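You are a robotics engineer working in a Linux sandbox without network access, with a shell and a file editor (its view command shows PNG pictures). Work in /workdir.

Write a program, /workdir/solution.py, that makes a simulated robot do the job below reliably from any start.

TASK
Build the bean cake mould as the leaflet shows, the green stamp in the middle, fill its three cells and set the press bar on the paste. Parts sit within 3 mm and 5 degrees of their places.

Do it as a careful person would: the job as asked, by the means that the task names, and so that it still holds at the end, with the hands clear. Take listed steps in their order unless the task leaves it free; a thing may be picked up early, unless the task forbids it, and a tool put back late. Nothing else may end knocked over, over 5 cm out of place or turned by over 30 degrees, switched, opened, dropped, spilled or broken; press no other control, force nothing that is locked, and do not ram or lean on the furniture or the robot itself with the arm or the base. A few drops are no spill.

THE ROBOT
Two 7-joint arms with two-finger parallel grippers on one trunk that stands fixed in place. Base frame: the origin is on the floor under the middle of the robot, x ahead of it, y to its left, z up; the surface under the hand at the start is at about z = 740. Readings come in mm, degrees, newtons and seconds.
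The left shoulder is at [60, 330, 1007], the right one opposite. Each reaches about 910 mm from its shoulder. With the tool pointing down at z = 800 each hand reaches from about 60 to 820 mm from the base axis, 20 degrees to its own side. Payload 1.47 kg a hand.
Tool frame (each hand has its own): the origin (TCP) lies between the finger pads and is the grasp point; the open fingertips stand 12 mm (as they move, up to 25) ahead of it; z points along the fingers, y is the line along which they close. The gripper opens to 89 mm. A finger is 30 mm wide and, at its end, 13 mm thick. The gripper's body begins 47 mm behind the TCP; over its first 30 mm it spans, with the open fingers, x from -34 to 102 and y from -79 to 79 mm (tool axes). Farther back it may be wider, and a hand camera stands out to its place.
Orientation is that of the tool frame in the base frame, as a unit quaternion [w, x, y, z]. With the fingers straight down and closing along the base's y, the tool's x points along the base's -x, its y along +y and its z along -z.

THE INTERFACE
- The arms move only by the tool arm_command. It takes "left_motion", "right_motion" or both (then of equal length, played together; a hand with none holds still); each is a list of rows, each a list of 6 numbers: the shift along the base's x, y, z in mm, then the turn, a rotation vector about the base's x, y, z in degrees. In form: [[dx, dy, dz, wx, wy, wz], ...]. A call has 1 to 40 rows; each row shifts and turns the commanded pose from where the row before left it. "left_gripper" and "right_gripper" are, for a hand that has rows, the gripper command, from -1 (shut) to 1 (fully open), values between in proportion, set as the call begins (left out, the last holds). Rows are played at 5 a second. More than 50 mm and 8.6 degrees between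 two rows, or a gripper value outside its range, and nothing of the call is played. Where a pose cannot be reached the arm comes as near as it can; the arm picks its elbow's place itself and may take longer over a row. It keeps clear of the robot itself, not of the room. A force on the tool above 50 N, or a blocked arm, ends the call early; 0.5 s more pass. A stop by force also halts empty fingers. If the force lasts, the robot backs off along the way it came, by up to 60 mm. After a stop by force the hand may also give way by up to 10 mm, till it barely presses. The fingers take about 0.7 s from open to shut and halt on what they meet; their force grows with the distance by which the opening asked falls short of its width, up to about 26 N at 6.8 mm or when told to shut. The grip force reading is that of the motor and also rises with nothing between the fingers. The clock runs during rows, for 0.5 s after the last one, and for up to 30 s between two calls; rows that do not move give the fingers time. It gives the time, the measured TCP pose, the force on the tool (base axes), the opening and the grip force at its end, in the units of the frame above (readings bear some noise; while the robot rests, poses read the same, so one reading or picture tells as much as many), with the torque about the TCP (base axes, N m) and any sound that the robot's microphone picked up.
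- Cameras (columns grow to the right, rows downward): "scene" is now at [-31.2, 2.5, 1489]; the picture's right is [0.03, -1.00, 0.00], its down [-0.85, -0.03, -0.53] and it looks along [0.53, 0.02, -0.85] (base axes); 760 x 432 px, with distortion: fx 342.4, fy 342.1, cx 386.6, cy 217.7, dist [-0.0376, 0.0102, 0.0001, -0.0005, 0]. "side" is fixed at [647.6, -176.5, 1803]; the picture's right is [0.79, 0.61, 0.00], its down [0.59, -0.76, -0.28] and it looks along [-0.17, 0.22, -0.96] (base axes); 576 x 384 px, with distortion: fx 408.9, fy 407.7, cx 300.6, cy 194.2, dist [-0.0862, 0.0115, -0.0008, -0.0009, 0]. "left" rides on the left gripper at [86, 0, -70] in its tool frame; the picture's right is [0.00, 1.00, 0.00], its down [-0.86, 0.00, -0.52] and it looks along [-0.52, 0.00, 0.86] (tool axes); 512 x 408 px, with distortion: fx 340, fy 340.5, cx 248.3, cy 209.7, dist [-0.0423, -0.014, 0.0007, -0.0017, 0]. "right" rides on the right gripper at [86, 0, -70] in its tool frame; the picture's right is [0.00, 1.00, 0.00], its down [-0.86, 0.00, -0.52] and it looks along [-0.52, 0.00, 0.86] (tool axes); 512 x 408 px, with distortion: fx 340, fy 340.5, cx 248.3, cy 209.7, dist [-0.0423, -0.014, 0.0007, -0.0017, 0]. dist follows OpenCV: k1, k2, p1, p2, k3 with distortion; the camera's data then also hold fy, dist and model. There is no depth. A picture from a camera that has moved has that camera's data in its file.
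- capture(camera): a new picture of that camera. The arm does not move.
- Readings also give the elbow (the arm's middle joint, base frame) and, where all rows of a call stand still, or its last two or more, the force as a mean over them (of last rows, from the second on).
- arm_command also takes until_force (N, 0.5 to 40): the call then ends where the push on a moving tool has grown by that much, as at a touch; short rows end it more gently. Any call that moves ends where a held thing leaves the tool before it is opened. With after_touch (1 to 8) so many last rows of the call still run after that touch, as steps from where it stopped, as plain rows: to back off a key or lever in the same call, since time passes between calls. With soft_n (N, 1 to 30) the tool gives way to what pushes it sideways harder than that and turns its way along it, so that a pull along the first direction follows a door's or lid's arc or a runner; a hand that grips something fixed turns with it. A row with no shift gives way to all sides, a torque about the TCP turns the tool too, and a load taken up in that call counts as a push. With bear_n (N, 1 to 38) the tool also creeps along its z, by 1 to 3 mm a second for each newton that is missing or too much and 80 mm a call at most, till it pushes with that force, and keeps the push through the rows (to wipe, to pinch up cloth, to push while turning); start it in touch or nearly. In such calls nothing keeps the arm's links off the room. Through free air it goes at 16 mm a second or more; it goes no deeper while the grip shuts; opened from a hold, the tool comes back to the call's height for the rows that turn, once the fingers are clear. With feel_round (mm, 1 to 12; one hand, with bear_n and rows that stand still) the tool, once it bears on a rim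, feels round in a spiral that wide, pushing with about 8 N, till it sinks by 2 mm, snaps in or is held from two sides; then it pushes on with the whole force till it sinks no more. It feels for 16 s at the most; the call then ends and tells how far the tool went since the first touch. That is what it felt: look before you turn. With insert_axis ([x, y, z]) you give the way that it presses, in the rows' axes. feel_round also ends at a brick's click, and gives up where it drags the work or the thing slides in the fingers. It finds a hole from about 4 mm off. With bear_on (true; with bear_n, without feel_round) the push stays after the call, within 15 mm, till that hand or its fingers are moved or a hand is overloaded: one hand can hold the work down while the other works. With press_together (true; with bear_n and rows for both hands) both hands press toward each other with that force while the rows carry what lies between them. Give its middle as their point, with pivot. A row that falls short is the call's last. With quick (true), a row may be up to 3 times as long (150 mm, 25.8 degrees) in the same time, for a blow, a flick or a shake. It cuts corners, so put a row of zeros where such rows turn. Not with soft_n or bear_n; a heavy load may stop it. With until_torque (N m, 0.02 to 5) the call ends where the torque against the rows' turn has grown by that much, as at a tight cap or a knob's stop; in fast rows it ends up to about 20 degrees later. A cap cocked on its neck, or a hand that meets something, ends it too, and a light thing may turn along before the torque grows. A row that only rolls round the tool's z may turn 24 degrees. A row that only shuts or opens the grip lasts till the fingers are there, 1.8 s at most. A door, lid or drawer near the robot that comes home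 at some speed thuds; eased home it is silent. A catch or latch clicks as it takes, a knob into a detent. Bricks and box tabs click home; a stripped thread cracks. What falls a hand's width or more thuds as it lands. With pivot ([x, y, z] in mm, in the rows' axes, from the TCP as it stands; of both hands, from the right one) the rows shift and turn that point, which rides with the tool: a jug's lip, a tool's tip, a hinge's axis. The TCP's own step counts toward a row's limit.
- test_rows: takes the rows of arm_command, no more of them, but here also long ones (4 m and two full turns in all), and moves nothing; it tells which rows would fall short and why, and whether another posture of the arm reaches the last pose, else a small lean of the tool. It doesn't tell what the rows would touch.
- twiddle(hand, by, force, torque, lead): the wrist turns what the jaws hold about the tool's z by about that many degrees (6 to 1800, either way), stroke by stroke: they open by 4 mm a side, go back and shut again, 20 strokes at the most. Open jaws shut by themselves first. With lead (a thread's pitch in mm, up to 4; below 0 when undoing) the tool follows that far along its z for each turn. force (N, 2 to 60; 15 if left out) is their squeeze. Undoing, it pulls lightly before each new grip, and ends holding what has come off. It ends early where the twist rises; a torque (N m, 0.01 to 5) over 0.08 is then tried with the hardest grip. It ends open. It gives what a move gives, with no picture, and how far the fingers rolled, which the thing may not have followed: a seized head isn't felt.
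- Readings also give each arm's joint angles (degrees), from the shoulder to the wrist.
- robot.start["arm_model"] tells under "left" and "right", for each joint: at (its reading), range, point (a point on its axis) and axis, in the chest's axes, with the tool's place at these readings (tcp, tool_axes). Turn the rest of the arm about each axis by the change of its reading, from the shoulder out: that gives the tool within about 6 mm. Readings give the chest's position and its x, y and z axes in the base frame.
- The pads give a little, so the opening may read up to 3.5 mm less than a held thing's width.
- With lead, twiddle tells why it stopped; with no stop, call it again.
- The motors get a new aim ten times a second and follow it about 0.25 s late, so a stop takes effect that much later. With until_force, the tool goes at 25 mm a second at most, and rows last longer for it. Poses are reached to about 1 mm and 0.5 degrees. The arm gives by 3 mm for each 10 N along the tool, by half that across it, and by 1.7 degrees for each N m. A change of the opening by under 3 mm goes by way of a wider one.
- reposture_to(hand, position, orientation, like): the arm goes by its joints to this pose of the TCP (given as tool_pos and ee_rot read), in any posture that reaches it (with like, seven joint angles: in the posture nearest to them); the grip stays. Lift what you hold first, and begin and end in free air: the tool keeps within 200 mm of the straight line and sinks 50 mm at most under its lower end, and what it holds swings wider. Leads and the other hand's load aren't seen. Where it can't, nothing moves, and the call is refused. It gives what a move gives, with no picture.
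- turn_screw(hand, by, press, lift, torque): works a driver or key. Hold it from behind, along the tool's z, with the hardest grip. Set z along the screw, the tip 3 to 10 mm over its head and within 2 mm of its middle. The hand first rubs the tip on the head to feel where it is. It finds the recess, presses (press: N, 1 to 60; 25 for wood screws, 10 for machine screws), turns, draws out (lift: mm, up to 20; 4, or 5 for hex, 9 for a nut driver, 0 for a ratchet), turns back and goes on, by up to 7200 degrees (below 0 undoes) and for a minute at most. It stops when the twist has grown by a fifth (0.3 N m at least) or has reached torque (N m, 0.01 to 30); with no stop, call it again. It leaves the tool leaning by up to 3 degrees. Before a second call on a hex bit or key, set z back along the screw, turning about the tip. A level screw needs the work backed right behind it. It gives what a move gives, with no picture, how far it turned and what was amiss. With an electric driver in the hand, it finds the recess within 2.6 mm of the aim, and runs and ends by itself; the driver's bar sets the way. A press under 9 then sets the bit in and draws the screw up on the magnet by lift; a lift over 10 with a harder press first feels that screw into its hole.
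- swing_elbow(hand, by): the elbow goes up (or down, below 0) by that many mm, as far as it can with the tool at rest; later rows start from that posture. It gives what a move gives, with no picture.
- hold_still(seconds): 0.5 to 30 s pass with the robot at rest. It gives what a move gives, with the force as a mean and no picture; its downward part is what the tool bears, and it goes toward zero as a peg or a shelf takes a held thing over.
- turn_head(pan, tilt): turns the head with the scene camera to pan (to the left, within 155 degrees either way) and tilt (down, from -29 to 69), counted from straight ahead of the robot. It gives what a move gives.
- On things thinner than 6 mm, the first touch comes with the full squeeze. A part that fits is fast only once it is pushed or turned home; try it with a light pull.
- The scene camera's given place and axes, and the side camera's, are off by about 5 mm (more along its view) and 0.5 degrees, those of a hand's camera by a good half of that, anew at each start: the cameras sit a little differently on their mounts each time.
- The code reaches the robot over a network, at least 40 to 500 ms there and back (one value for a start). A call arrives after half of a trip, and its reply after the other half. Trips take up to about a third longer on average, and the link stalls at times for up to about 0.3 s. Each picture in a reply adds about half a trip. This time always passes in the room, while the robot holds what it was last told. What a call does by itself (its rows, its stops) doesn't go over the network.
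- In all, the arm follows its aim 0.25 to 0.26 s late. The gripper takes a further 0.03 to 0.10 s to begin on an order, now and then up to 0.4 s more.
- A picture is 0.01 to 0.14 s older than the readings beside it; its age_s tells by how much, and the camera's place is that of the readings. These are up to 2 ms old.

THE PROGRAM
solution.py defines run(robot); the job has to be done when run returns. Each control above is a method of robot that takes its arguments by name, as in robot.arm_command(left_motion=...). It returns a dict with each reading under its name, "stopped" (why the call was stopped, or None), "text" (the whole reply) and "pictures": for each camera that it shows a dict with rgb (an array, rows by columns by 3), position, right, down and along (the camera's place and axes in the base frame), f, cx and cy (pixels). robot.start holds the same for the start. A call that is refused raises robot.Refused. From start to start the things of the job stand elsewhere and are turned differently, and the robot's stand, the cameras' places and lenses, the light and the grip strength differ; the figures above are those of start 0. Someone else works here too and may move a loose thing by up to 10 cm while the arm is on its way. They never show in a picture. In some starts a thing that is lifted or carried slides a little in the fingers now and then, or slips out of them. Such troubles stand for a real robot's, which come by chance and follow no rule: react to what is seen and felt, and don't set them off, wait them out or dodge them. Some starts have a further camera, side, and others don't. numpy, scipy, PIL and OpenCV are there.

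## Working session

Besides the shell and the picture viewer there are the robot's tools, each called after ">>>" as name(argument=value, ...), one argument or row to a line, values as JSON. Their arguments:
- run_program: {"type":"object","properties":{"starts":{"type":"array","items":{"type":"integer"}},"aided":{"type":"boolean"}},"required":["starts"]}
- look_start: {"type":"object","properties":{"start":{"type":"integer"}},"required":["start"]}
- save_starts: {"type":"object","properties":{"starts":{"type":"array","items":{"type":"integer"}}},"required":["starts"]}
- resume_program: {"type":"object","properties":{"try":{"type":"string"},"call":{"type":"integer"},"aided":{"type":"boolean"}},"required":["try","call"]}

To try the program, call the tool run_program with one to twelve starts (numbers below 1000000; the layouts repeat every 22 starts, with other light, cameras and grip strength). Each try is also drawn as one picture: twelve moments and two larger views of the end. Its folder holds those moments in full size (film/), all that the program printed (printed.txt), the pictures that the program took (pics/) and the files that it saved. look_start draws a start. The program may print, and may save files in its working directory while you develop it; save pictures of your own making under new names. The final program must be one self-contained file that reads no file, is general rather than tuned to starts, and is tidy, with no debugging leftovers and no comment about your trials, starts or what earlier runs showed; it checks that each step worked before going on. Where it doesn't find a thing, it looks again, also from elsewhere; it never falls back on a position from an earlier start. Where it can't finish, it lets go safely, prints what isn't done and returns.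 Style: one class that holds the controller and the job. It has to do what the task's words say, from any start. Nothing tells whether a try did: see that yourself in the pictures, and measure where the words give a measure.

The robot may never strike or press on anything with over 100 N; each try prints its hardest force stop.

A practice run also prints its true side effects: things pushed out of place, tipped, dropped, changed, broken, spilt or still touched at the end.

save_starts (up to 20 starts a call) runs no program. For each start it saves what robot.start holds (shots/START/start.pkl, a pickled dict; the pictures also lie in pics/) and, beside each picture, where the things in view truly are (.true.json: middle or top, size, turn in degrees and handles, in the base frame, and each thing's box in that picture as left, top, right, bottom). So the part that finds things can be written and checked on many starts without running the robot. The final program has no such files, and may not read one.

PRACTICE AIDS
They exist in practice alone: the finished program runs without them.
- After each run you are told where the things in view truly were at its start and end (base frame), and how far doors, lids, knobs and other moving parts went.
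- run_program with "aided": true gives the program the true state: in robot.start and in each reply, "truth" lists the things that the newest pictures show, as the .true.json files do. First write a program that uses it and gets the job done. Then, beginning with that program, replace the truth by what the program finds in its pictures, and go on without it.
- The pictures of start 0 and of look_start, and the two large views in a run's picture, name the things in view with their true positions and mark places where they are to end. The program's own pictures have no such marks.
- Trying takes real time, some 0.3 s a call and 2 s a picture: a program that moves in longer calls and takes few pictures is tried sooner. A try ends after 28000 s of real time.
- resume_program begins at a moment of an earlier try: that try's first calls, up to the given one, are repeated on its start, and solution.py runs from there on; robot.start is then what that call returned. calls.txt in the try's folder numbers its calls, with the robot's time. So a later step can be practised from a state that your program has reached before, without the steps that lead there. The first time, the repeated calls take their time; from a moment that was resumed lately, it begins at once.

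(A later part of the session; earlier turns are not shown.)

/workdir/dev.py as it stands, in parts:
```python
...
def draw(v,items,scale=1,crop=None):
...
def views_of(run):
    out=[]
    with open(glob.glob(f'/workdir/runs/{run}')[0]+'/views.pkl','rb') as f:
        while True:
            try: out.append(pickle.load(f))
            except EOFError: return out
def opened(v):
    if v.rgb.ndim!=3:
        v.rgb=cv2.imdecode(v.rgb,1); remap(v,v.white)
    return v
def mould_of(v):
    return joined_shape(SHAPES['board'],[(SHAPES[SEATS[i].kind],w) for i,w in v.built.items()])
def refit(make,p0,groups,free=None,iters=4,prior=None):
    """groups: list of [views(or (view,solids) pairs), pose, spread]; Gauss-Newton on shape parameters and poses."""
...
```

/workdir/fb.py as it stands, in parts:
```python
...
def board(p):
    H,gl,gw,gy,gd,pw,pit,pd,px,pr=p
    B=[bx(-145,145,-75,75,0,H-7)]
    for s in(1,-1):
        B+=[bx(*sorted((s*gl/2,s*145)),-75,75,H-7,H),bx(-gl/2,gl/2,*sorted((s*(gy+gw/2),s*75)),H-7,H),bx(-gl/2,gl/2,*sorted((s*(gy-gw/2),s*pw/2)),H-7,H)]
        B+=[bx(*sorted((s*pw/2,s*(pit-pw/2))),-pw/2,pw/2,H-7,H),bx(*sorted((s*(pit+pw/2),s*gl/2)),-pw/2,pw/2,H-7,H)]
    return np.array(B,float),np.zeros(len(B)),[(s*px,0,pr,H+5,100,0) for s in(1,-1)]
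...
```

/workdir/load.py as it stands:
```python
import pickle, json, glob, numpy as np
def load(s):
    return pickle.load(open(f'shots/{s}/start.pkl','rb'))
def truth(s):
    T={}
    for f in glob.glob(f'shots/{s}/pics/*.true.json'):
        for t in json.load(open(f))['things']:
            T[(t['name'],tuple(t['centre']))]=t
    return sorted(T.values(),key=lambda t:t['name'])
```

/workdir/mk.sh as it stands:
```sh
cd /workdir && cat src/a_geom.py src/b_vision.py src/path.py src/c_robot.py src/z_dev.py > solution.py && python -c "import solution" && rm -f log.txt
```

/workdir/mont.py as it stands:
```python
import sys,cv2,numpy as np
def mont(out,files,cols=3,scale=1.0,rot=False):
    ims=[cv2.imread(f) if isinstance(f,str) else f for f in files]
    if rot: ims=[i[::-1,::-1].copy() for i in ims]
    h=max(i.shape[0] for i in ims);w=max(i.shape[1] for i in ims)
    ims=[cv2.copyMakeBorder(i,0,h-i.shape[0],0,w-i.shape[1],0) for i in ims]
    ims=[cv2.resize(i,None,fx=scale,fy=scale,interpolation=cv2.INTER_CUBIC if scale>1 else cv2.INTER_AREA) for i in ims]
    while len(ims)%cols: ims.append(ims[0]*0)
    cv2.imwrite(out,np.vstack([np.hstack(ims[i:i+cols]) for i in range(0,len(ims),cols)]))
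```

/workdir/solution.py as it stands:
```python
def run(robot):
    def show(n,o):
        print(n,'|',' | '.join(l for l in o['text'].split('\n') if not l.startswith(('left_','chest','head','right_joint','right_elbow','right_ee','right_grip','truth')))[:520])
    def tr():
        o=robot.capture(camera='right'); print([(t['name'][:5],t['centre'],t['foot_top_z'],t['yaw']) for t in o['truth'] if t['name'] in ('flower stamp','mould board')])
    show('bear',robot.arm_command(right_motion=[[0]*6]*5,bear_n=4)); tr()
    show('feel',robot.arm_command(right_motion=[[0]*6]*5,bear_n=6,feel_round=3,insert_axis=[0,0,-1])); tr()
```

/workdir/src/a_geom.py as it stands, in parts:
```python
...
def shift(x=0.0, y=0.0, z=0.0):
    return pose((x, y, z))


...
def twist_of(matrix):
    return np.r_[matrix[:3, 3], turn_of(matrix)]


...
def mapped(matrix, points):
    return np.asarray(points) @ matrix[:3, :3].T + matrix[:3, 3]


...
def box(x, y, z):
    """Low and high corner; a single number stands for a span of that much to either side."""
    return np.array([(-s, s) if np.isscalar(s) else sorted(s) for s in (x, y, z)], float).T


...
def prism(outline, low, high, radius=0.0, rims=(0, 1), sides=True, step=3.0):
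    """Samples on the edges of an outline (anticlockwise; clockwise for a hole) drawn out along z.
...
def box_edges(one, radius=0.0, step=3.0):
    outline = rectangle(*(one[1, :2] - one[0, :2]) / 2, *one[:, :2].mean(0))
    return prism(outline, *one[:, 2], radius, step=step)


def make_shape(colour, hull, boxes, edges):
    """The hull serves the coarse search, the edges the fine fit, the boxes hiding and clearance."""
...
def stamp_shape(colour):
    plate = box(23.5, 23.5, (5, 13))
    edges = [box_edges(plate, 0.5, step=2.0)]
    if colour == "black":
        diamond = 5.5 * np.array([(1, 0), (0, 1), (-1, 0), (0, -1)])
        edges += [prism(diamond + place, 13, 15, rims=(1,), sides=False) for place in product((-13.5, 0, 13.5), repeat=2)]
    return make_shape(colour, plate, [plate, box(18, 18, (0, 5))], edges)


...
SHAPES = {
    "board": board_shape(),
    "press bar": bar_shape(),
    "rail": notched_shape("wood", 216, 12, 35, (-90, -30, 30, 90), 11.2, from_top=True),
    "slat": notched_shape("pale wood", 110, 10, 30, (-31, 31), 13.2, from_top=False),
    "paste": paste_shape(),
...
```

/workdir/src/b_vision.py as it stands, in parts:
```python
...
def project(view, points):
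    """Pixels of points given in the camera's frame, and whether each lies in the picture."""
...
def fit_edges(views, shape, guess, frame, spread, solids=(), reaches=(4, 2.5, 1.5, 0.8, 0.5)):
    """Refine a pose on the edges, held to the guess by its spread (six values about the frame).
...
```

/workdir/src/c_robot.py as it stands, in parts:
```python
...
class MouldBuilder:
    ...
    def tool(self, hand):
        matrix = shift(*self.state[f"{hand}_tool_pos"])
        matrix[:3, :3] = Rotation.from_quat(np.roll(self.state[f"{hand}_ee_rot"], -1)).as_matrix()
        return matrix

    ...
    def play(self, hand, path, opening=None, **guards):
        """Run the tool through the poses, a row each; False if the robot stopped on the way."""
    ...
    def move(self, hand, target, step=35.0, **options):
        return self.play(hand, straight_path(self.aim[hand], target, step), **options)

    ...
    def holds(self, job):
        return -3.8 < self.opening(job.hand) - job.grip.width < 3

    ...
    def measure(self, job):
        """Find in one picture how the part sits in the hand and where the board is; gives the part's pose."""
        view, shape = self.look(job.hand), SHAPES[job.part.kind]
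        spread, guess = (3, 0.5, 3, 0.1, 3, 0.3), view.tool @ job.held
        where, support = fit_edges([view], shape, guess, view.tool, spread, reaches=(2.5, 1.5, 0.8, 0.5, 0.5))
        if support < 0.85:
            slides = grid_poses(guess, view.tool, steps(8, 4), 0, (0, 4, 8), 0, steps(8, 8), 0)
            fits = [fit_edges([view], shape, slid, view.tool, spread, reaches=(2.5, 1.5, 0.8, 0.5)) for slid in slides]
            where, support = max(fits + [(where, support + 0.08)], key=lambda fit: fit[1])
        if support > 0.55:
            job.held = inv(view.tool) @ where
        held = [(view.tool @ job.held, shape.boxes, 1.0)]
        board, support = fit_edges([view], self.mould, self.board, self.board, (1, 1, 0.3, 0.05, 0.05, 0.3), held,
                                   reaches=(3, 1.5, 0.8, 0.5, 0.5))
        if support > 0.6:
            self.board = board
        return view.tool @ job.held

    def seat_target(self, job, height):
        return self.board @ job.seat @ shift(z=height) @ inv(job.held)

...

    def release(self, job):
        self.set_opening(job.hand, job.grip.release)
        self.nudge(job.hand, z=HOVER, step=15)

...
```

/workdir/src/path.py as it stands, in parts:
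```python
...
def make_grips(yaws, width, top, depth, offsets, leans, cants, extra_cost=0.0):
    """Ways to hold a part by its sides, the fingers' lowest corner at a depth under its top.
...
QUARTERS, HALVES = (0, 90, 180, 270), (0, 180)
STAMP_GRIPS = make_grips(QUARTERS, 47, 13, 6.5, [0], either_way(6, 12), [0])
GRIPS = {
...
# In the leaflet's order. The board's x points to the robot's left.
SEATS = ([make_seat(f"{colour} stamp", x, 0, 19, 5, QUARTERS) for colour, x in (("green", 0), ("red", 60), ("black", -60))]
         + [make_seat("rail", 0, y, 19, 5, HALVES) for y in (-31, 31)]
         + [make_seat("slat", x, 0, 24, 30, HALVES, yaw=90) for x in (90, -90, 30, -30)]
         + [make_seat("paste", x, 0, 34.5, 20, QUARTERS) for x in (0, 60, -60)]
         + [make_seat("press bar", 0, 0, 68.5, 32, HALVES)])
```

```bash
cd /workdir && cat dev.py show.py t7.py t5.py t3.py; ls runs; cat runs/009_start8/log.txt
```

```text
import pickle,glob,sys,time,numpy as np,cv2
np.set_printoptions(precision=2,suppress=True,linewidth=200)
exec(''.join(open('/workdir/src/'+f).read() for f in ('a_geom.py','b_vision.py','path.py')),globals())
from mont import mont
import load
NAMES={'mould board':'board','mould rail':'rail','cross slat':'slat','flower stamp':'red stamp','ring stamp':'green stamp','lattice stamp':'black stamp','bean paste block':'paste','press bar':'press bar'}
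LEAFLET_BOXES=LEAFLET.boxes
def remap(v,white=None):
    v.rgb=v.rgb.astype(np.float32)
    w=white_of(v.rgb)
    if w is None: w=white
    d=(v.given[2,3]-TABLE_Z-15)/max(0.5,-v.given[2,2])
    v.maps=colour_maps(v.rgb,w,v.focal[0]/max(d,100)); v.white=w
    return v
def survey(s):
    d=glob.glob(f'/workdir/runs/00[678]_start{s}')[0]
    views,T,b=pickle.load(open(d+'/views.pkl','rb'))
    views={k:remap(v,np.full(3,180.)) for k,v in views.items() if v is not None}
    TT={}
    for t in T+load.truth(s): TT[t['name'],tuple(np.round(t['centre'],0))]=t
    return views,list(TT.values()),b
def tpose(t):
    c=np.array(t['centre'],float); c[2]-=t['size'][2]/2
    return pose(c,(0,0,t['yaw']))
def draw(v,items,scale=1,crop=None):
    im=cv2.resize(np.clip(v.rgb,0,255).astype(np.uint8)[:,:,::-1],None,fx=scale,fy=scale,interpolation=cv2.INTER_CUBIC)
    allp=[]
    for shape,w,*rest in items:
        if isinstance(shape,str): shape=SHAPES[shape]
        p,*_=visible_edges(v,shape,w,v.hand+(rest[0] if rest else []))
        if not len(p): continue
        px=(project(v,mapped(inv(v.pose)@w,p))[0]+0.5)*scale-0.5
        allp.append(px)
        for q in px: cv2.circle(im,tuple(np.round(q).astype(int)),0 if scale<3 else 1,(0,255,0) if shape.colour!='green' else (0,0,255),-1)
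    if crop and allp:
        p=allp[0]; lo=np.maximum(p.min(0)-crop,0).astype(int); hi=(p.max(0)+crop).astype(int)
        im=im[lo[1]:hi[1],lo[0]:hi[0]]
    return im[::-1,::-1].copy()
def views_of(run):
    out=[]
    with open(glob.glob(f'/workdir/runs/{run}')[0]+'/views.pkl','rb') as f:
        while True:
            try: out.append(pickle.load(f))
            except EOFError: return out
def opened(v):
    if v.rgb.ndim!=3:
        v.rgb=cv2.imdecode(v.rgb,1); remap(v,v.white)
    return v
def mould_of(v):
    return joined_shape(SHAPES['board'],[(SHAPES[SEATS[i].kind],w) for i,w in v.built.items()])
def refit(make,p0,groups,free=None,iters=4,prior=None):
    """groups: list of [views(or (view,solids) pairs), pose, spread]; Gauss-Newton on shape parameters and poses."""
    p=np.array(p0,float); n=len(p)
    for it in range(iters):
        sh=make(*p); H=np.zeros((n,n)); g=np.zeros(n); ss=[]
        alt=[make(*(p+0.02*np.eye(n)[i])) for i in range(n)]
        for G in groups:
            vs,w,spread,solids=G
            w,sup=fit_edges(vs,sh,w,w,spread,solids,reaches=(1.5,0.8,0.5)); G[1]=w
            A=[];B=[];y=[];W=[]
            for v in vs:
                rows=edge_equations(v,sh,w,w,list(solids),0.8)
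                if not len(rows): continue
                pts=visible_edges(v,sh,w,v.hand+list(solids))[0]
                D=[]
                for a in alt:
                    q=visible_edges(v,a,w,v.hand+list(solids))[0]
                    d=q[None]-pts[:,None]; j=norm(d,axis=2).argmin(1); d=d[np.arange(len(pts)),j]
                    d[norm(d,axis=1)>0.1]=0
                    D.append((rows[:,:3]*d).sum(1)/0.02)
                A.append(rows[:,:6]);B.append(np.array(D).T);y.append(rows[:,6]);W.append(rows[:,7]*np.clip((rows[:,8]-3)/20,0,1)/(1+(rows[:,6]/0.6)**2))
            A,B,y,W=map(np.concatenate,(A,B,y,W))
            AA=A.T*W@A+np.diag(0.25/np.square(spread)); AB=A.T*W@B
            H+=B.T*W@B-AB.T@np.linalg.solve(AA,AB); g+=B.T*W@y-AB.T@np.linalg.solve(AA,A.T*W@y)
            ss.append((sup,np.sqrt(np.average(y**2,weights=W))))
        p=p+np.linalg.solve(H+0.5*np.eye(n),g)
    return p,np.sqrt(np.diag(inv(H+1e-6*np.eye(n))))*0.3,np.array(ss)
# show.py RUN scale cols idx...   (overlay: held part at the job's estimate, mould)
from dev import *
V=views_of(sys.argv[1]); sc=float(sys.argv[2]); ims=[]
for a in sys.argv[4:]:
    raw=a.endswith('r'); v=opened(V[int(a.rstrip('r'))]); items=[]
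    if not raw:
        if v.job and v.caller=='measure':
            w=v.tool@v.job['held']; items=[(v.job['kind'],w),(mould_of(v),v.board,[(w,SHAPES[v.job['kind']].boxes,1)])]
        else: items=[(k,p) for k,p in v.loose]+[(mould_of(v),v.board)]
    ims.append(draw(v,items,sc))
mont('pics/m.png',ims,int(sys.argv[3]))
from dev import *
V=views_of('009_start8')
print([t for t in V[-1].truth if 'stamp' in t['name']])
def mk(colour):
    def make(h,lo,hi,r):
        plate=box(h,h,(lo,hi)); return make_shape(colour,plate,[plate,box(18,18,(0,lo))],[box_edges(plate,r,step=2.13)])
    return make
R=(5,5,.002,.002,.002,5)
for col,idx in (('green',(15,16,17)),('red',(27,28,29))):
    vs=[opened(V[i]) for i in idx]
    w=vs[-1].job['pose'].copy(); w[2,3]=740.3
    print(col,*refit(mk(col),(23.5,5,13,0.5),[[[v],w,R,[]] for v in vs]))
    print(col,'joint',*refit(mk(col),(23.5,5,13,0.5),[[vs,w,R,[]]]))
G=[]
for i in (22,24,26,30,31,32,35,38):
    v=opened(V[i]); b=v.board
    b,_=fit_edges([v],SHAPES['board'],b,b,(3,3,3,1,1,1),[(v.tool@v.job['held'],SHAPES['red stamp'].boxes,2),(b@shift(z=19),SHAPES['red stamp'].boxes,2)])
    if i>25: G.append([[v],b@shift(z=19),R,[(v.tool@v.job['held'],SHAPES['red stamp'].boxes,2)]*(i>26)])
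print('seated',*refit(mk('green'),(23.5,5,13,0.5),G))
from dev import *
exec(open('src/c_robot.py').read(),globals())
class R: pass
for s in map(int,sys.argv[1:]):
    r=R(); r.start=load.load(s); b=MouldBuilder(r)
    views,T,_=survey(s)
    tb=tpose([t for t in T if t['name']=='mould board'][0])
    b.board=tb if tb[1,0]>0 else tb@spin(z=180)
    b.leaflet=tpose([t for t in T if t['name']=='leaflet'][0])@spin(z=90)@shift(-96.5-6)
    seen=set()
    for t in T:
        k=NAMES.get(t['name'])
        if k and k!='board' and not any(norm(tpose(t)[:2,3]-p.pose[:2,3])<3 for p in b.loose): b.loose.append(SimpleNamespace(number=len(b.loose),kind=k,pose=tpose(t),failed=[]))
    t0=time.time(); o=[]
    for i,seat in enumerate(SEATS):
        job=None
        for p in sorted(b.loose,key=lambda p:p.pose[0,3]): job=b.plan(p,seat,job) if p.kind==seat.kind else job
        if job is None: o.append(f'NONE{[p.pose[:2,3] for p in b.loose if p.kind==seat.kind]}')
        else:
            g=job.grip; o.append(f'{job.hand[0]}{job.cost:.0f}'+(f'/l{180-tilt_of(g.hold):.0f}' if tilt_of(g.hold)<179 else '')+(f'/c{g.cant}' if g.cant else '')); b.loose.remove(job.part)
        b.built[i]=seat.pose; b.mould=joined_shape(SHAPES['board'],[(SHAPES[SEATS[i].kind],w) for i,w in b.built.items()])
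    print(s,' '.join(o),round(time.time()-t0),flush=True)
from dev import *
cal=pickle.load(open('calib_all.pkl','rb'))
for s in map(int,sys.argv[1:]):
    t0=time.time()
    views,T,b=survey(s)
    for k,v in views.items():
        if k!='scene': v.pose=v.given@cal[s,k[:-2]][0]
    b=cal[s,'left'][1]
    t=[t for t in T if t['name']=='leaflet'][0]
    L=tpose(t)@spin(z=90)@shift(-96.5)
    w=find_leaflet([views[k] for k in ('scene','lefts2','rights2')],b)
    print(s,'leaflet',twist_of(inv(L)@w)[[0,1,5]].round(0),end=' | ')
    solids=[(b,SHAPES['board'].boxes,1.0),(w,LEAFLET_BOXES,-15)]
    c=b[:3,3]
    for kind,n,vk,zone in [('press bar',1,['lefts2','rights2'],((c[0]+80,c[0]+330),(c[1]-200,c[1]+200))),
        ('rail',2,['lefts0','lefts1'],((c[0]-200,c[0]+380),(c[1],c[1]+560))),('slat',4,['lefts0','lefts1','lefts2'],((c[0]-200,c[0]+380),(c[1],c[1]+560)))]+[
        (k,3 if k=='paste' else 1,['rights0','rights1','rights2'],((c[0]-200,c[0]+380),(c[1]-560,c[1]+20))) for k in ('paste','red stamp','green stamp','black stamp')]:
        f=find_parts([views[k] for k in vk],kind,box(*zone,(TABLE_Z,TABLE_Z)),solids,n)
        tr=[tpose(t) for t in T if NAMES.get(t['name'])==kind]
        o=[]
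        for p in f:
            d=[twist_of(inv(q)@p) for q in tr]; d=min(d,key=lambda e:norm(e[:2])); per=90 if kind[-5:] in('stamp','paste') else 180
            ya=(d[5]+per/2)%per-per/2
            if norm(d[:2])>2.2 or abs(ya)>1.5: o.append(f'({d[0]:.1f},{d[1]:.1f},{d[2]:.1f},{ya:.1f})')
        if o or len(f)<n: print(kind[:5],' '.join(o),'MISSING'*(len(f)<n),end=' | ')
        solids+=[(p,SHAPES[kind].boxes,1.0) for p in f[:n]]
    print(round(time.time()-t0))
003_start0
004_start8
005_start8
006_start0
006_start13
007_start1
007_start10
007_start2
007_start3
007_start4
007_start5
007_start6
007_start7
007_start8
007_start9
008_start11
008_start12
008_start14
008_start15
008_start16
008_start17
008_start18
008_start19
008_start20
008_start21
009_start8
010_start8
survey #56 v14 board 521.4 24.3 740.2 0.1 0.0 87.8 missing [] leaflet 794 30 740 0 0 0
TAKE green stamp right #56 v14 t=75 at 489 -192 740 76 cost 7.5 tilt 0 cant 0 cam -14 -> -2
  refind True -0.5 -0.2 -0.0 -0.0 sup 0.97
  refind True 0.2 0.2 -0.0 0.1 sup 0.99
  refind True -0.1 -0.5 -0.0 0.0 sup 0.96
  took True #65 v17 open 47.3 held 1.0 0.0 0.4 0.0 0.0 0.0
  meas #69 v18 off -0.5 -1.7 102.5 -8.0 0.0 -0.2 | held -2.5 0.4 4.5 -0.0 8.2 0.1 sup 0.84x46 | board -0.1 -0.2 0.3 -0.0 1.00 | land 1.3 0.4 0.3 0.1 F 1 0 -1
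  meas #71 v19 off 0.7 -1.2 20.6 -0.7 0.1 -0.3 | held -2.8 0.4 4.9 -0.0 8.6 0.1 sup 0.81x46 | board -0.7 0.3 0.2 0.0 0.98 | land 0.7 -0.2 -1.2 0.2 F 0 -0 -0
  meas #73 v20 off 0.7 0.0 14.1 8.3 0.3 -0.1 | held 0.9 0.4 0.5 -0.1 0.1 0.4 sup 0.86x46 | board -0.0 -0.1 0.0 -0.0 0.92 | land -0.3 -0.7 -2.0 -0.2 F 0 0 -1
  meas #75 v21 off 0.4 0.2 1.9 0.7 -0.1 -0.1 | held 1.3 0.3 0.2 -0.1 -0.6 0.5 sup 0.93x1 | board 0.3 -0.1 0.1 0.0 0.91 | land -0.2 -0.7 -0.1 0.0 F 0 0 1
  meas #77 v22 off 1.1 0.1 7.5 -0.4 -0.1 -0.2 | held 1.3 0.3 0.5 -0.1 0.0 0.6 sup 0.93x1 | board 0.1 -0.5 0.1 -0.0 0.90 | land 0.3 -1.0 0.1 0.1 F 1 1 -1
  meas #79 v23 off 0.5 0.1 1.8 0.7 -0.0 -0.2 | held 1.4 0.3 0.0 -0.1 -0.6 0.6 sup 0.91x1 | board -0.3 0.4 -0.2 0.0 0.91 | land -0.3 -0.2 -0.1 0.2 F -1 -0 1
  meas #81 v24 off -0.1 1.2 6.7 -0.5 -0.0 -0.2 | held 1.3 0.3 0.3 -0.1 0.2 0.7 sup 0.95x1 | board 0.0 -0.1 0.1 0.0 0.89 | land -1.3 0.1 0.9 0.2 F 0 -0 0
  meas #83 v25 off 0.4 0.1 1.8 0.9 0.0 0.2 | held 1.4 0.3 0.0 -0.1 -0.5 0.6 sup 0.94x1 | board 0.1 -0.0 0.2 -0.0 0.91 | land 0.3 -0.6 -0.5 -0.1 F -0 0 0
  SEATED #86 v26 0.4 0.1 0.3 sup 1.00 0.95
TAKE red stamp right #86 v26 t=131 at 483 -296 740 4 cost 9.3 tilt 0 cant 0 cam -86 -> -92
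  refind True 0.1 -0.5 0.0 0.1 sup 1.00
  refind True 0.1 0.1 -0.0 0.2 sup 1.00
  refind True -0.0 -0.4 0.0 -0.1 sup 0.94
  took True #95 v29 open 47.3 held 0.6 0.0 0.9 0.0 0.0 0.0
  meas #99 v30 off 1.4 0.2 107.0 0.1 0.3 0.2 | held 1.0 0.4 0.8 0.0 -0.1 -0.1 sup 0.89x1 | board 0.6 0.2 -0.1 -0.1 0.97 | land -1.1 -1.8 -0.5 -0.0 F 1 1 -0
  meas #101 v31 off 1.1 1.1 20.4 1.0 0.3 0.2 | held 1.6 0.4 0.5 -0.0 -0.9 -0.1 sup 0.89x1 | board 0.2 0.4 -0.0 0.1 0.94 | land -1.4 -0.8 -0.0 -0.2 F -1 0 0
  meas #103 v32 off 1.5 0.6 8.2 0.0 -0.2 -0.0 | held 1.6 0.3 0.5 -0.1 -0.9 0.1 sup 0.95x1 | board 0.2 -0.1 -0.1 0.0 0.99 | land -0.8 -1.4 -0.1 -0.2 F -1 -0 -0
  meas #105 v33 off 1.5 2.0 7.3 0.1 -0.1 -0.1 | held 1.5 0.3 0.6 -0.1 -0.9 0.2 sup 0.95x1 | board -0.1 0.3 0.0 0.0 0.93 | land -1.9 -1.1 -0.7 -0.1 F 1 -0 1
  meas #107 v34 off 0.5 2.1 8.0 0.1 -0.1 -0.1 | held 1.5 0.2 0.6 -0.1 -0.9 0.2 sup 0.95x1 | board -0.2 -0.2 0.1 0.0 0.95 | land -1.8 -0.5 -0.2 0.1 F 0 0 -0
  meas #109 v35 off 0.9 2.4 7.1 0.3 -0.0 -0.1 | held 1.5 0.2 0.6 -0.1 -0.9 0.3 sup 0.95x1 | board -0.7 -0.0 -0.1 -0.0 0.86 | land -1.4 -1.0 0.1 0.1 F 0 -0 0
  meas #111 v36 off 0.9 0.9 7.9 0.2 0.0 -0.1 | held 1.5 0.2 0.6 -0.1 -0.9 0.2 sup 0.95x1 | board 0.0 -0.0 0.1 -0.0 0.86 | land -0.7 -1.0 -0.1 0.1 F -0 -1 -0
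  meas #113 v37 off 0.9 -0.1 6.0 -0.0 0.0 -0.2 | held 1.3 0.2 0.7 -0.2 -0.7 0.4 sup 0.95x1 | board 0.7 -0.2 -0.0 -0.0 0.98 | land -0.4 -1.2 -0.4 0.0 F 0 -1 0
  meas #115 v38 off 1.0 1.4 8.5 0.2 0.0 0.4 | held 1.5 0.2 0.6 -0.2 -0.9 0.3 sup 0.95x1 | board 0.1 -0.0 0.0 -0.0 0.94 | land -1.5 -1.1 -0.5 -0.3 F -1 1 -1
  meas #117 v39 off 1.3 0.8 7.0 0.3 0.0 0.3 | held 1.5 0.2 0.5 -0.2 -0.9 0.2 sup 0.95x1 | board 0.0 0.2 0.1 0.0 0.96 | land -0.9 -1.2 -0.2 -0.2 F -0 1 -0
```

```bash
cd /workdir && rm -f src/d_tmp.py && python3 - <<'E'
import re
def sub(f,a,b):
    s=open(f).read(); assert s.count(a)==1,(f,a,s.count(a)); open(f,'w').write(s.replace(a,b))
sub('src/a_geom.py','''    plate = box(23.5, 23.5, (5, 13))
    edges = [box_edges(plate, 0.5, step=2.0)]''','''    plate = box(23.5, 23.5, (3.2, 12.3))
    edges = [box_edges(plate, 0.8, step=2.0)]''')
sub('src/a_geom.py','prism(diamond + place, 13, 15,','prism(diamond + place, 12.3, 15,')
sub('src/a_geom.py','box(18, 18, (0, 5))','box(18, 18, (0, 3.2))')
sub('src/path.py','make_grips(QUARTERS, 47, 13, 6.5','make_grips(QUARTERS, 47, 12.3, 6.3')
s=open('src/path.py').read()
s=s.replace('x, 0, 19, 5, QUARTERS','x, 0, 21, 5, QUARTERS').replace('0, y, 19, 5, HALVES','0, y, 21, 5, HALVES').replace('x, 0, 24, 30, HALVES','x, 0, 26, 30, HALVES').replace('34.5, 20','36.5, 20').replace('68.5, 32','70.5, 42')
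open('src/path.py','w').write(s)
s=open('src/c_robot.py').read()
a=s.index('    def seat_target'); b=s.index('    def release')
s=s[:a]+'''    def seat_error(self, job):
        return twist_of(inv(self.board @ job.seat) @ self.tool(job.hand) @ job.held)

    def seat_target(self, job, height):
        """The aim that holds the part at a height over its seat, allowing for how the arm misses its aim."""
        target = self.board @ job.seat @ shift(z=height) @ inv(job.held)
        return shift(*job.miss[:2]) @ target

    def hover(self, job, height):
        free = self.move(job.hand, self.seat_target(job, height), step=15, until_force=6)
        if free:
            job.miss += 0.6 * ((self.aim[job.hand] - self.tool(job.hand))[:3, 3] - job.miss)
        return free

    def insert(self, job):
        """Lower the held part into its seat under a force guard; False if it does not go in."""
        hand = job.hand
        job.miss = (self.aim[hand] - self.tool(hand))[:3, 3]
        self.measure(job)
        self.hover(job, job.sink + 15)
        self.measure(job)
        for attempt in range(4):
            self.hover(job, job.sink + 3)
            self.measure(job)
            if not self.holds(job):
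                return False
            self.hover(job, job.sink + 1)
            self.move(hand, self.seat_target(job, -3), step=3, until_force=6)
            self.measure(job)
            if self.seat_error(job)[2] < 1.5:
                return True
            self.play(hand, [self.aim[hand]] * 5, bear_n=6, feel_round=3, insert_axis=[0, 0, -1])
            self.aim[hand] = self.tool(hand)
            self.measure(job)
            if self.seat_error(job)[2] < 1.5:
                return True
        return False

'''+s[b:]
open('src/c_robot.py','w').write(s)
sub('src/c_robot.py','''        where, support = fit_edges([view], shape, guess, view.tool, spread, reaches=(2.5, 1.5, 0.8, 0.5, 0.5))
''','''        fits = [fit_edges([view], shape, guess, view.tool, spread, reaches=reaches)
                for reaches in ((1.0, 0.8, 0.5, 0.5), (2.5, 1.5, 0.8, 0.5, 0.5))]
        where, support = max(fits, key=lambda fit: fit[1])
''')
E
sh mk.sh
```

```text
(no output)
```

>>> run_program(
  starts=[8],
  aided=true,
)

```text
start 8: the program ran to its end; ended at 230 s after 141 calls; force stops 0; side effects: none; picture: runs/011_start8/film.png
truly, at the start (base frame, mm): mould board middle [521.0, 24.0, 796.0], turned -92.0 degrees; mould rail middle [468.0, 313.0, 757.0], turned -103.0 degrees; mould rail middle [529.0, 378.0, 757.0], turned -94.0 degrees; cross slat middle [829.0, 399.0, 755.0], turned 171.0 degrees; cross slat middle [650.0, 383.0, 755.0], turned -104.0 degrees; cross slat middle [691.0, 174.0, 755.0], turned 172.0 degrees; cross slat middle [712.0, 246.0, 755.0], turned 179.0 degrees; flower stamp middle [483.0, -296.0, 748.0], turned -175.0 degrees; ring stamp middle [489.0, -192.0, 748.0], turned -14.0 degrees; lattice stamp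 middle [491.0, -376.0, 748.0], turned 176.0 degrees; bean paste block middle [705.0, -386.0, 757.0], turned 40.0 degrees; bean paste block middle [827.0, -259.0, 757.0], turned 25.0 degrees; bean paste block middle [742.0, -237.0, 757.0], turned -167.0 degrees; press bar middle [702.0, -1.0, 765.0], turned -95.0 degrees; paste tray middle [609.0, -270.0, 744.0], turned -90.0 degrees
truly, at the end (base frame, mm): mould board middle [521.0, 24.0, 796.0], turned -92.0 degrees; mould rail middle [468.0, 313.0, 757.0], turned -103.0 degrees; mould rail middle [529.0, 378.0, 757.0], turned -94.0 degrees; cross slat middle [829.0, 399.0, 755.0], turned 171.0 degrees; cross slat middle [650.0, 383.0, 755.0], turned -104.0 degrees; cross slat middle [691.0, 174.0, 755.0], turned 172.0 degrees; cross slat middle [712.0, 246.0, 755.0], turned 179.0 degrees; flower stamp middle [523.0, 84.0, 769.0], turned 178.0 degrees; ring stamp middle [521.0, 24.0, 769.0], turned -2.0 degrees; lattice stamp middle [520.0, -36.0, 769.0], turned 178.0 degrees; bean paste block middle [705.0, -386.0, 757.0], turned 40.0 degrees; bean paste block middle [827.0, -259.0, 757.0], turned 25.0 degrees; bean paste block middle [742.0, -237.0, 757.0], turned -167.0 degrees; press bar middle [702.0, -1.0, 765.0], turned -95.0 degrees; paste tray middle [609.0, -270.0, 744.0], turned -90.0 degrees; leaflet middle [897.0, 30.0, 873.0], turned -91.0 degrees
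Not done: seat.
```

```bash
cd /workdir && cat runs/011_start8/log.txt; export OMP_NUM_THREADS=1; python3 -c "
from dev import *
V=views_of('011_start8'); print(len(V)); print(V[-1].truth)"
```

```text
survey #56 v14 board 521.5 24.3 740.1 0.0 0.0 87.8 missing [] leaflet 797 30 740 0 0 2
TAKE green stamp right #56 v14 t=73 at 489 -192 740 75 cost 0.4 tilt 0 cant 0 cam -15 -> -2
  refind True -0.4 -0.2 -0.0 0.4 sup 1.00
  refind False 0.0 -0.0 -0.0 -0.0 sup 0.00
  took False #63 v16 open 55.9 held 0.0 0.0 0.0 0.0 0.0 0.0
 SEARCH #63 v16 green stamp [ 489.  -192.3  740. ]
 searched #67 v17 [('green stamp', '455 -170 740 0 0 74')]
TAKE green stamp right #67 v17 t=118 at 455 -170 740 74 cost 0.1 tilt 0 cant 0 cam 74 -> 88
  refind True -0.6 -0.0 0.0 -0.1 sup 1.00
  refind True 0.0 -0.1 0.0 -0.1 sup 1.00
  refind True -0.4 0.0 0.1 0.2 sup 1.00
  took True #76 v20 open 46.5 held -0.2 0.0 1.6 0.0 0.0 0.0
  meas #80 v21 off 3.0 -1.1 104.1 -0.2 -0.2 -0.2 | held -0.0 0.5 1.3 0.0 0.1 -0.1 sup 0.98x2 | board 0.1 -0.3 -0.1 0.0 0.99 | land 2.8 0.8 1.1 0.2 F 0 1 -0
  meas #82 v22 off -1.7 -0.3 20.0 -0.1 0.3 -0.1 | held 0.7 0.5 0.7 0.0 -0.3 -0.2 sup 0.96x2 | board -0.1 -0.4 0.3 -0.0 0.99 | land 0.2 1.0 0.3 0.3 F 0 1 -0
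  meas #84 v23 off -0.2 0.2 7.7 0.0 -0.2 -0.1 | held 0.8 0.5 0.6 0.0 -0.3 -0.2 sup 0.98x2 | board 0.0 0.3 0.1 -0.0 1.00 | land 0.5 0.0 0.4 0.1 F 1 -0 -1
  meas #87 v24 off 0.4 -0.1 0.6 -0.1 -0.4 -0.0 | held 0.7 0.6 0.6 -0.0 -0.1 -0.2 sup 0.98x2 | board -0.3 -0.1 0.0 -0.0 0.88 | land 0.4 0.0 -3.7 0.1 F -0 -0 4
  SEATED #90 v25 -0.7 0.7 -0.5 sup 0.95 0.93
TAKE red stamp right #90 v25 t=145 at 482 -295 740 4 cost 2.2 tilt 0 cant 0 cam -86 -> -92
  refind True 0.1 -0.5 0.0 0.1 sup 1.00
  refind True 0.0 0.4 0.0 0.0 sup 0.99
  refind True -0.2 -0.1 0.1 -0.0 sup 0.99
  took True #100 v28 open 46.6 held -0.6 0.0 -1.3 0.0 0.0 0.0
  meas #104 v29 off 1.6 -0.1 105.6 0.7 0.0 -0.2 | held 0.1 0.3 -1.2 0.0 -0.4 0.1 sup 0.96x2 | board 1.0 0.8 0.4 0.1 0.87 | land -1.4 -1.1 -1.0 0.0 F 0 0 -0
  meas #106 v30 off -0.4 -1.1 22.3 0.3 -0.1 -0.1 | held 1.0 0.5 -2.1 -0.0 -0.6 0.1 sup 1.00x2 | board 0.2 -0.2 -0.0 -0.1 0.81 | land -0.5 -0.9 -1.3 0.2 F 0 0 0
  meas #108 v31 off 1.5 0.3 7.9 0.5 -0.1 -0.5 | held 1.1 0.4 -2.1 -0.0 -0.7 0.3 sup 0.99x2 | board -0.4 0.0 0.1 0.2 0.85 | land -0.2 -1.7 0.1 0.1 F -0 -1 -1
  meas #111 v32 off 0.0 0.5 5.4 -0.0 0.3 -0.1 | held 1.0 0.4 -2.1 -0.1 -0.6 0.3 sup 1.00x2 | board -0.1 -0.1 0.4 -0.0 0.93 | land -0.5 -1.4 -0.4 0.1 F -1 -1 1
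  #112 arm_command: right joints allow a turn about the tool's z of: [70.0, -340.0] | the right tool went since the first touch: [-0.9, -1.1, -4.1] | stopped in row 5 (right hand): it sank and bears again, or is held from two sides; the commanded pose is now the measured one
  meas #113 v33 off -0.7 -0.3 1.1 0.1 -0.5 -0.3 | held 0.8 0.4 -2.0 -0.1 -0.6 0.3 sup 1.00x2 | board -0.1 -0.0 -0.0 0.0 0.91 | land -0.2 -0.1 -0.2 -0.1 F 1 -2 2
  SEATED #116 v34 -1.0 0.3 -0.1 sup 0.93 0.98
TAKE black stamp right #116 v34 t=182 at 490 -376 740 86 cost 1.9 tilt 0 cant 0 cam 86 -> 88
  refind True -0.1 -1.4 -0.0 -0.2 sup 0.82
  refind True -0.5 -0.3 0.0 0.0 sup 0.76
  refind True 0.0 0.4 0.0 0.1 sup 0.80
  took True #125 v37 open 47.2 held 0.6 0.0 -1.1 0.0 0.0 0.0
  meas #129 v38 off -3.8 1.1 102.5 0.0 3.2 -0.3 | held 0.0 0.4 0.7 -0.0 -3.2 0.3 sup 0.69x47 | board 0.6 -1.2 -0.4 -0.2 0.89 | land -0.7 -0.1 0.7 0.2 F 0 -1 0
  meas #131 v39 off 1.9 1.1 19.9 0.1 -0.3 0.5 | held 0.8 0.4 -0.0 -0.0 -2.7 0.1 sup 0.68x47 | board -0.1 -0.0 0.2 -0.1 0.92 | land -0.2 -1.5 0.6 -0.2 F 0 0 0
  meas #133 v40 off 1.0 0.2 7.6 0.1 -0.1 0.0 | held 0.9 0.5 -0.1 -0.0 -2.9 0.1 sup 0.72x47 | board -0.0 -0.2 0.3 0.0 0.92 | land 0.2 -1.1 0.3 0.0 F -0 -0 -0
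  meas #136 v41 off -0.2 -0.5 2.5 0.2 -0.0 0.1 | held 0.7 0.4 0.2 0.0 -2.9 0.0 sup 0.73x47 | board 0.1 0.1 -0.4 -0.0 0.85 | land -0.2 -0.7 -0.0 0.0 F -1 0 1
  #137 arm_command: right joints allow a turn about the tool's z of: [270.0, -150.0] | the right tool went since the first touch: [-0.1, -1.7, -3.1] | stopped in row 5 (right hand): it sank and bears again, or is held from two sides; the commanded pose is now the measured one
  meas #138 v42 off 0.0 -0.5 1.1 0.6 -0.2 0.5 | held 2.2 0.5 -1.6 0.0 -2.1 -0.1 sup 0.66x47 | board -0.1 -0.1 0.0 0.1 0.72 | land 0.2 0.5 -0.1 -0.0 F 0 -0 -1
  NOT SEATED #141 v43 False sup 0.96 0.93
44
[{'name': 'mould board', 'centre': [521.0, 24.0, 796.0], 'size': [290.0, 150.0, 112.0], 'yaw': -92.0, 'tilt': 0, 'foot_top_z': [740.0, 852.0]}, {'name': 'mould rail', 'centre': [468.0, 313.0, 757.0], 'size': [216.0, 12.0, 35.0], 'yaw': -103.0, 'tilt': 0, 'foot_top_z': [740.0, 775.0]}, {'name': 'mould rail', 'centre': [529.0, 378.0, 757.0], 'size': [216.0, 12.0, 35.0], 'yaw': -94.0, 'tilt': 0, 'foot_top_z': [740.0, 775.0]}, {'name': 'cross slat', 'centre': [829.0, 399.0, 755.0], 'size': [110.0, 10.0, 30.0], 'yaw': 171.0, 'tilt': 0, 'foot_top_z': [740.0, 770.0]}, {'name': 'cross slat', 'centre': [650.0, 383.0, 755.0], 'size': [110.0, 10.0, 30.0], 'yaw': -104.0, 'tilt': 0, 'foot_top_z': [740.0, 770.0]}, {'name': 'cross slat', 'centre': [691.0, 174.0, 755.0], 'size': [110.0, 10.0, 30.0], 'yaw': 172.0, 'tilt': 0, 'foot_top_z': [740.0, 770.0]}, {'name': 'cross slat', 'centre': [712.0, 246.0, 755.0], 'size': [110.0, 10.0, 30.0], 'yaw': 179.0, 'tilt': 0, 'foot_top_z': [740.0, 770.0]}, {'name': 'flower stamp', 'centre': [523.0, 84.0, 769.0], 'size': [47.0, 47.0, 16.0], 'yaw': 178.0, 'tilt': 0, 'foot_top_z': [761.0, 776.0]}, {'name': 'ring stamp', 'centre':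 [521.0, 24.0, 769.0], 'size': [47.0, 47.0, 16.0], 'yaw': -2.0, 'tilt': 0, 'foot_top_z': [761.0, 776.0]}, {'name': 'lattice stamp', 'centre': [520.0, -36.0, 769.0], 'size': [47.0, 47.0, 16.0], 'yaw': 178.0, 'tilt': 0, 'foot_top_z': [761.0, 776.0]}, {'name': 'bean paste block', 'centre': [705.0, -386.0, 757.0], 'size': [42.0, 42.0, 34.0], 'yaw': 40.0, 'tilt': 0, 'foot_top_z': [740.0, 774.0]}, {'name': 'bean paste block', 'centre': [827.0, -259.0, 757.0], 'size': [42.0, 42.0, 34.0], 'yaw': 25.0, 'tilt': 0, 'foot_top_z': [740.0, 774.0]}, {'name': 'bean paste block', 'centre': [742.0, -237.0, 757.0], 'size': [42.0, 42.0, 34.0], 'yaw': -167.0, 'tilt': 0, 'foot_top_z': [740.0, 774.0]}, {'name': 'press bar', 'centre': [702.0, -1.0, 765.0], 'size': [280.0, 44.0, 50.0], 'yaw': -95.0, 'tilt': 0, 'foot_top_z': [740.0, 790.0]}, {'name': 'paste tray', 'centre': [609.0, -270.0, 744.0], 'size': [240.0, 85.0, 9.0], 'yaw': -90.0, 'tilt': 0, 'foot_top_z': [740.0, 749.0]}, {'name': 'leaflet', 'centre': [897.0, 30.0, 873.0], 'size': [420.0, 193.0, 265.0], 'yaw': -91.0, 'tilt': 0, 'foot_top_z': [740.0, 1005.0]}]
```

```bash
cd /workdir && export OMP_NUM_THREADS=1; python3 - <<'E'
from dev import *
V=views_of('011_start8'); ims=[]
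for i in (37,40,43):
    v=opened(V[i])
    w={37:v.job['pose'],40:v.tool@v.job['held'],43:v.board@v.job['seat']}[i]
    p=project(v,mapped(inv(v.pose)@w,[[0,0,10]]))[0][0].astype(int)
    im=draw(v,[('black stamp',w)],4)[::-1,::-1]; raw=draw(v,[],4)[::-1,::-1]
    h=95 if i<43 else 70
    sl=(slice(max(0,(p[1]-h)*4),(p[1]+h)*4),slice((p[0]-h)*4,(p[0]+h)*4))
    ims+=[cv2.resize(im[sl][::-1,::-1],(520,520),interpolation=cv2.INTER_AREA)]
mont('pics/m.png',ims,3)
E
```

```text
(no output)
```

View /workdir/pics/m.png

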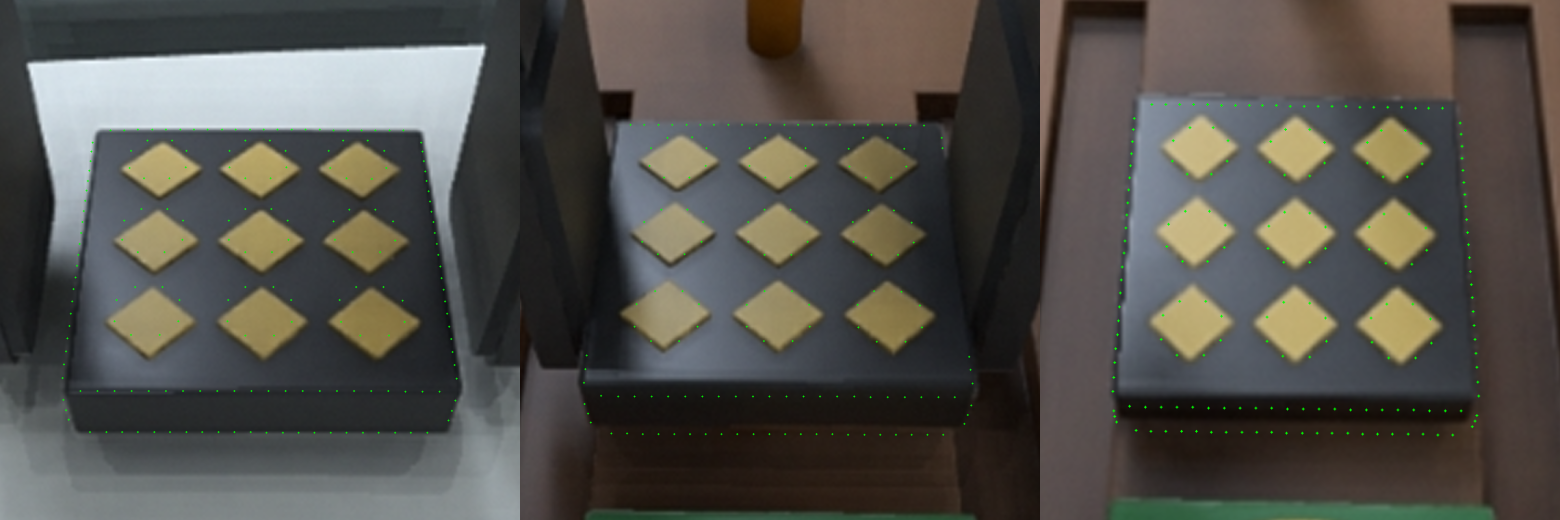

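```bash
cd /workdir && export OMP_NUM_THREADS=1; cat > t8.py <<'E'
from dev import *
V=views_of('011_start8')
def make(d,pitch,top,lo,hi):
    plate=box(23.5,23.5,(lo,hi))
    diamond = d * np.array([(1, 0), (0, 1), (-1, 0), (0, -1)])
    edges=[box_edges(plate,.8,step=2.13)]+[prism(diamond + place, hi, top, rims=(1,), sides=False) for place in product((-pitch, 0, pitch), repeat=2)]
    return make_shape('black',plate,[plate,box(18,18,(0,lo))],edges)
R=(5,5,.002,.002,.002,5)
vs=[opened(V[i]) for i in (35,36,37)]
w=vs[-1].job['pose'].copy(); w[2,3]=740.3
G=[[[v],w,R,[]] for v in vs]
print(*refit(make,(5.7,13.5,13,3.2,12.3),G))
v=opened(V[43]); G.append([[v],v.board@v.job['seat'],R,[]])
print(*refit(make,(5.7,13.5,13,3.2,12.3),G))
E
python3 t8.py
```

```text
[ 5.57 13.61 13.02  2.93 12.11] [0.02 0.02 0.05 0.08 0.04] [[0.99 0.17]
 [1.   0.18]
 [0.98 0.18]]
[ 5.56 13.61 12.98  2.83 12.06] [0.02 0.01 0.05 0.07 0.04] [[0.99 0.16]
 [1.   0.18]
 [0.99 0.19]
 [0.8  0.32]]
```

```bash
cd /workdir && cat > ed.py <<'E'
def sub(f,a,b):
    f='src/'+f; s=open(f).read(); assert s.count(a)==1,(f,a,s.count(a)); open(f,'w').write(s.replace(a,b))
def between(f,a,b,new):
    f='src/'+f; s=open(f).read(); assert s.count(a)==1,(a,s.count(a)); i=s.index(a); j=s.index(b,i+1) if b else len(s); open(f,'w').write(s[:i]+new+s[j:])
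E
python3 - <<'E'
from ed import *
between('a_geom.py','def stamp_shape','def paste_shape','''def stamp_shape(colour):
    plate = box(23.5, 23.5, (3, 12.2))
    edges = [box_edges(plate, 0.8, step=2.0)]
    if colour == "black":
        diamond = 5.6 * np.array([(1, 0), (0, 1), (-1, 0), (0, -1)])
        places = product((-13.6, 0, 13.6), repeat=2)
        edges += [prism(diamond + place, 12.2, 13.1, rims=(1,), sides=False) for place in places]
    return make_shape(colour, plate, [plate, box(18, 18, (0, 3))], edges)


''')
E
sh mk.sh
```

```text
(no output)
```

>>> run_program(
  starts=[8],
  aided=true,
)

```text
start 8: the program ran to its end; ended at 226 s after 141 calls; force stops 0; side effects: none; picture: runs/012_start8/film.png
truly, at the start (base frame, mm): mould board middle [521.0, 24.0, 796.0], turned -92.0 degrees; mould rail middle [468.0, 313.0, 757.0], turned -103.0 degrees; mould rail middle [529.0, 378.0, 757.0], turned -94.0 degrees; cross slat middle [829.0, 399.0, 755.0], turned 171.0 degrees; cross slat middle [650.0, 383.0, 755.0], turned -104.0 degrees; cross slat middle [691.0, 174.0, 755.0], turned 172.0 degrees; cross slat middle [712.0, 246.0, 755.0], turned 179.0 degrees; flower stamp middle [483.0, -296.0, 748.0], turned -175.0 degrees; ring stamp middle [489.0, -192.0, 748.0], turned -14.0 degrees; lattice stamp middle [491.0, -376.0, 748.0], turned 176.0 degrees; bean paste block middle [705.0, -386.0, 757.0], turned 40.0 degrees; bean paste block middle [827.0, -259.0, 757.0], turned 25.0 degrees; bean paste block middle [742.0, -237.0, 757.0], turned -167.0 degrees; press bar middle [702.0, -1.0, 765.0], turned -95.0 degrees; paste tray middle [609.0, -270.0, 744.0], turned -90.0 degrees
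truly, at the end (base frame, mm): mould board middle [521.0, 24.0, 796.0], turned -92.0 degrees; mould rail middle [468.0, 313.0, 757.0], turned -103.0 degrees; mould rail middle [529.0, 378.0, 757.0], turned -94.0 degrees; cross slat middle [829.0, 399.0, 755.0], turned 171.0 degrees; cross slat middle [650.0, 383.0, 755.0], turned -104.0 degrees; cross slat middle [691.0, 174.0, 755.0], turned 172.0 degrees; cross slat middle [712.0, 246.0, 755.0], turned 179.0 degrees; flower stamp middle [523.0, 84.0, 769.0], turned 178.0 degrees; ring stamp middle [521.0, 24.0, 769.0], turned -2.0 degrees; lattice stamp middle [519.0, -36.0, 769.0], turned 178.0 degrees; bean paste block middle [705.0, -386.0, 757.0], turned 40.0 degrees; bean paste block middle [827.0, -259.0, 757.0], turned 25.0 degrees; bean paste block middle [742.0, -237.0, 757.0], turned -167.0 degrees; press bar middle [702.0, -1.0, 765.0], turned -95.0 degrees; paste tray middle [609.0, -270.0, 744.0], turned -90.0 degrees; leaflet middle [897.0, 30.0, 873.0], turned -91.0 degrees
Not done: seat.
```

```bash
cd /workdir && tail -12 runs/012_start8/log.txt; export OMP_NUM_THREADS=1; python3 - <<'E'
from dev import *
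V=views_of('012_start8'); ims=[]
v=opened(V[-1]); seat=v.board@v.job['seat']; sh=SHAPES['black stamp']
for reaches in ((4,2.5,1.5,.8,.5),(1.5,.8,.5,.5)):
    w,s=fit_edges([v],sh,seat,seat,(2,2,2,1,1,2),[(v.board,mould_of(v).boxes,.5)],reaches)
    print(twist_of(inv(seat)@w),s)
    ims.append(draw(v,[(sh,w,[(v.board,mould_of(v).boxes,.5)]),(mould_of(v),v.board,[(w,sh.boxes,1)])],3,crop=200))
mont('pics/m.png',ims,2)
E
```

```text
TAKE black stamp right #116 v34 t=187 at 491 -376 740 86 cost 1.9 tilt 0 cant 0 cam 86 -> 88
  refind True -0.8 -1.1 0.0 -0.2 sup 1.00
  refind True -0.3 -0.2 0.0 -0.0 sup 1.00
  refind True -0.3 0.1 0.1 0.0 sup 0.97
  took True #125 v37 open 47.0 held 0.8 0.0 -0.9 0.0 0.0 0.0
  meas #129 v38 off -0.6 1.3 103.9 -0.2 0.0 -0.2 | held 0.6 0.5 -1.1 0.0 0.0 0.3 sup 0.98x2 | board 0.1 -1.7 -0.6 -0.2 0.86 | land 0.1 0.0 1.3 0.1 F 1 -0 0
  meas #131 v39 off 1.4 0.1 19.4 -0.2 -0.1 -0.1 | held 0.5 0.5 -1.0 0.0 0.0 0.3 sup 0.96x2 | board -0.2 -0.0 0.4 -0.1 0.84 | land 1.3 -1.0 0.1 0.2 F -1 0 0
  meas #133 v40 off 0.2 -0.3 8.2 -0.2 0.1 -0.2 | held 0.4 0.5 -0.9 0.0 -0.1 0.3 sup 0.93x2 | board -0.0 -0.1 0.0 -0.0 0.94 | land 0.8 -0.7 -0.3 0.2 F 0 0 -0
  meas #136 v41 off 0.6 -0.8 4.6 -0.2 0.2 -0.1 | held 0.4 0.5 -0.8 0.1 -0.2 0.3 sup 0.96x2 | board 0.1 -0.1 0.0 0.0 0.89 | land 1.4 -0.1 -0.1 0.2 F -1 0 1
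  #137 arm_command: right joints allow a turn about the tool's z of: [270.0, -160.0] | the right tool went since the first touch: [-1.5, -2.0, -4.8] | stopped in row 5 (right hand): it sank and bears again, or is held from two sides; the commanded pose is now the measured one
  meas #138 v42 off -1.2 0.5 -0.0 -0.4 0.2 0.4 | held 0.6 0.5 -1.1 0.1 -0.1 0.3 sup 0.93x2 | board -0.2 0.1 -0.2 -0.0 0.86 | land 0.3 0.2 0.1 0.1 F 1 -0 1
  NOT SEATED #141 v43 False sup 0.94 0.94
[-1.93  0.94 -2.11  0.87  0.87  0.36] 0.9442567567567568
[-1.31  0.85 -1.23  0.97  0.08 -0.06] 0.9605096348884382
```

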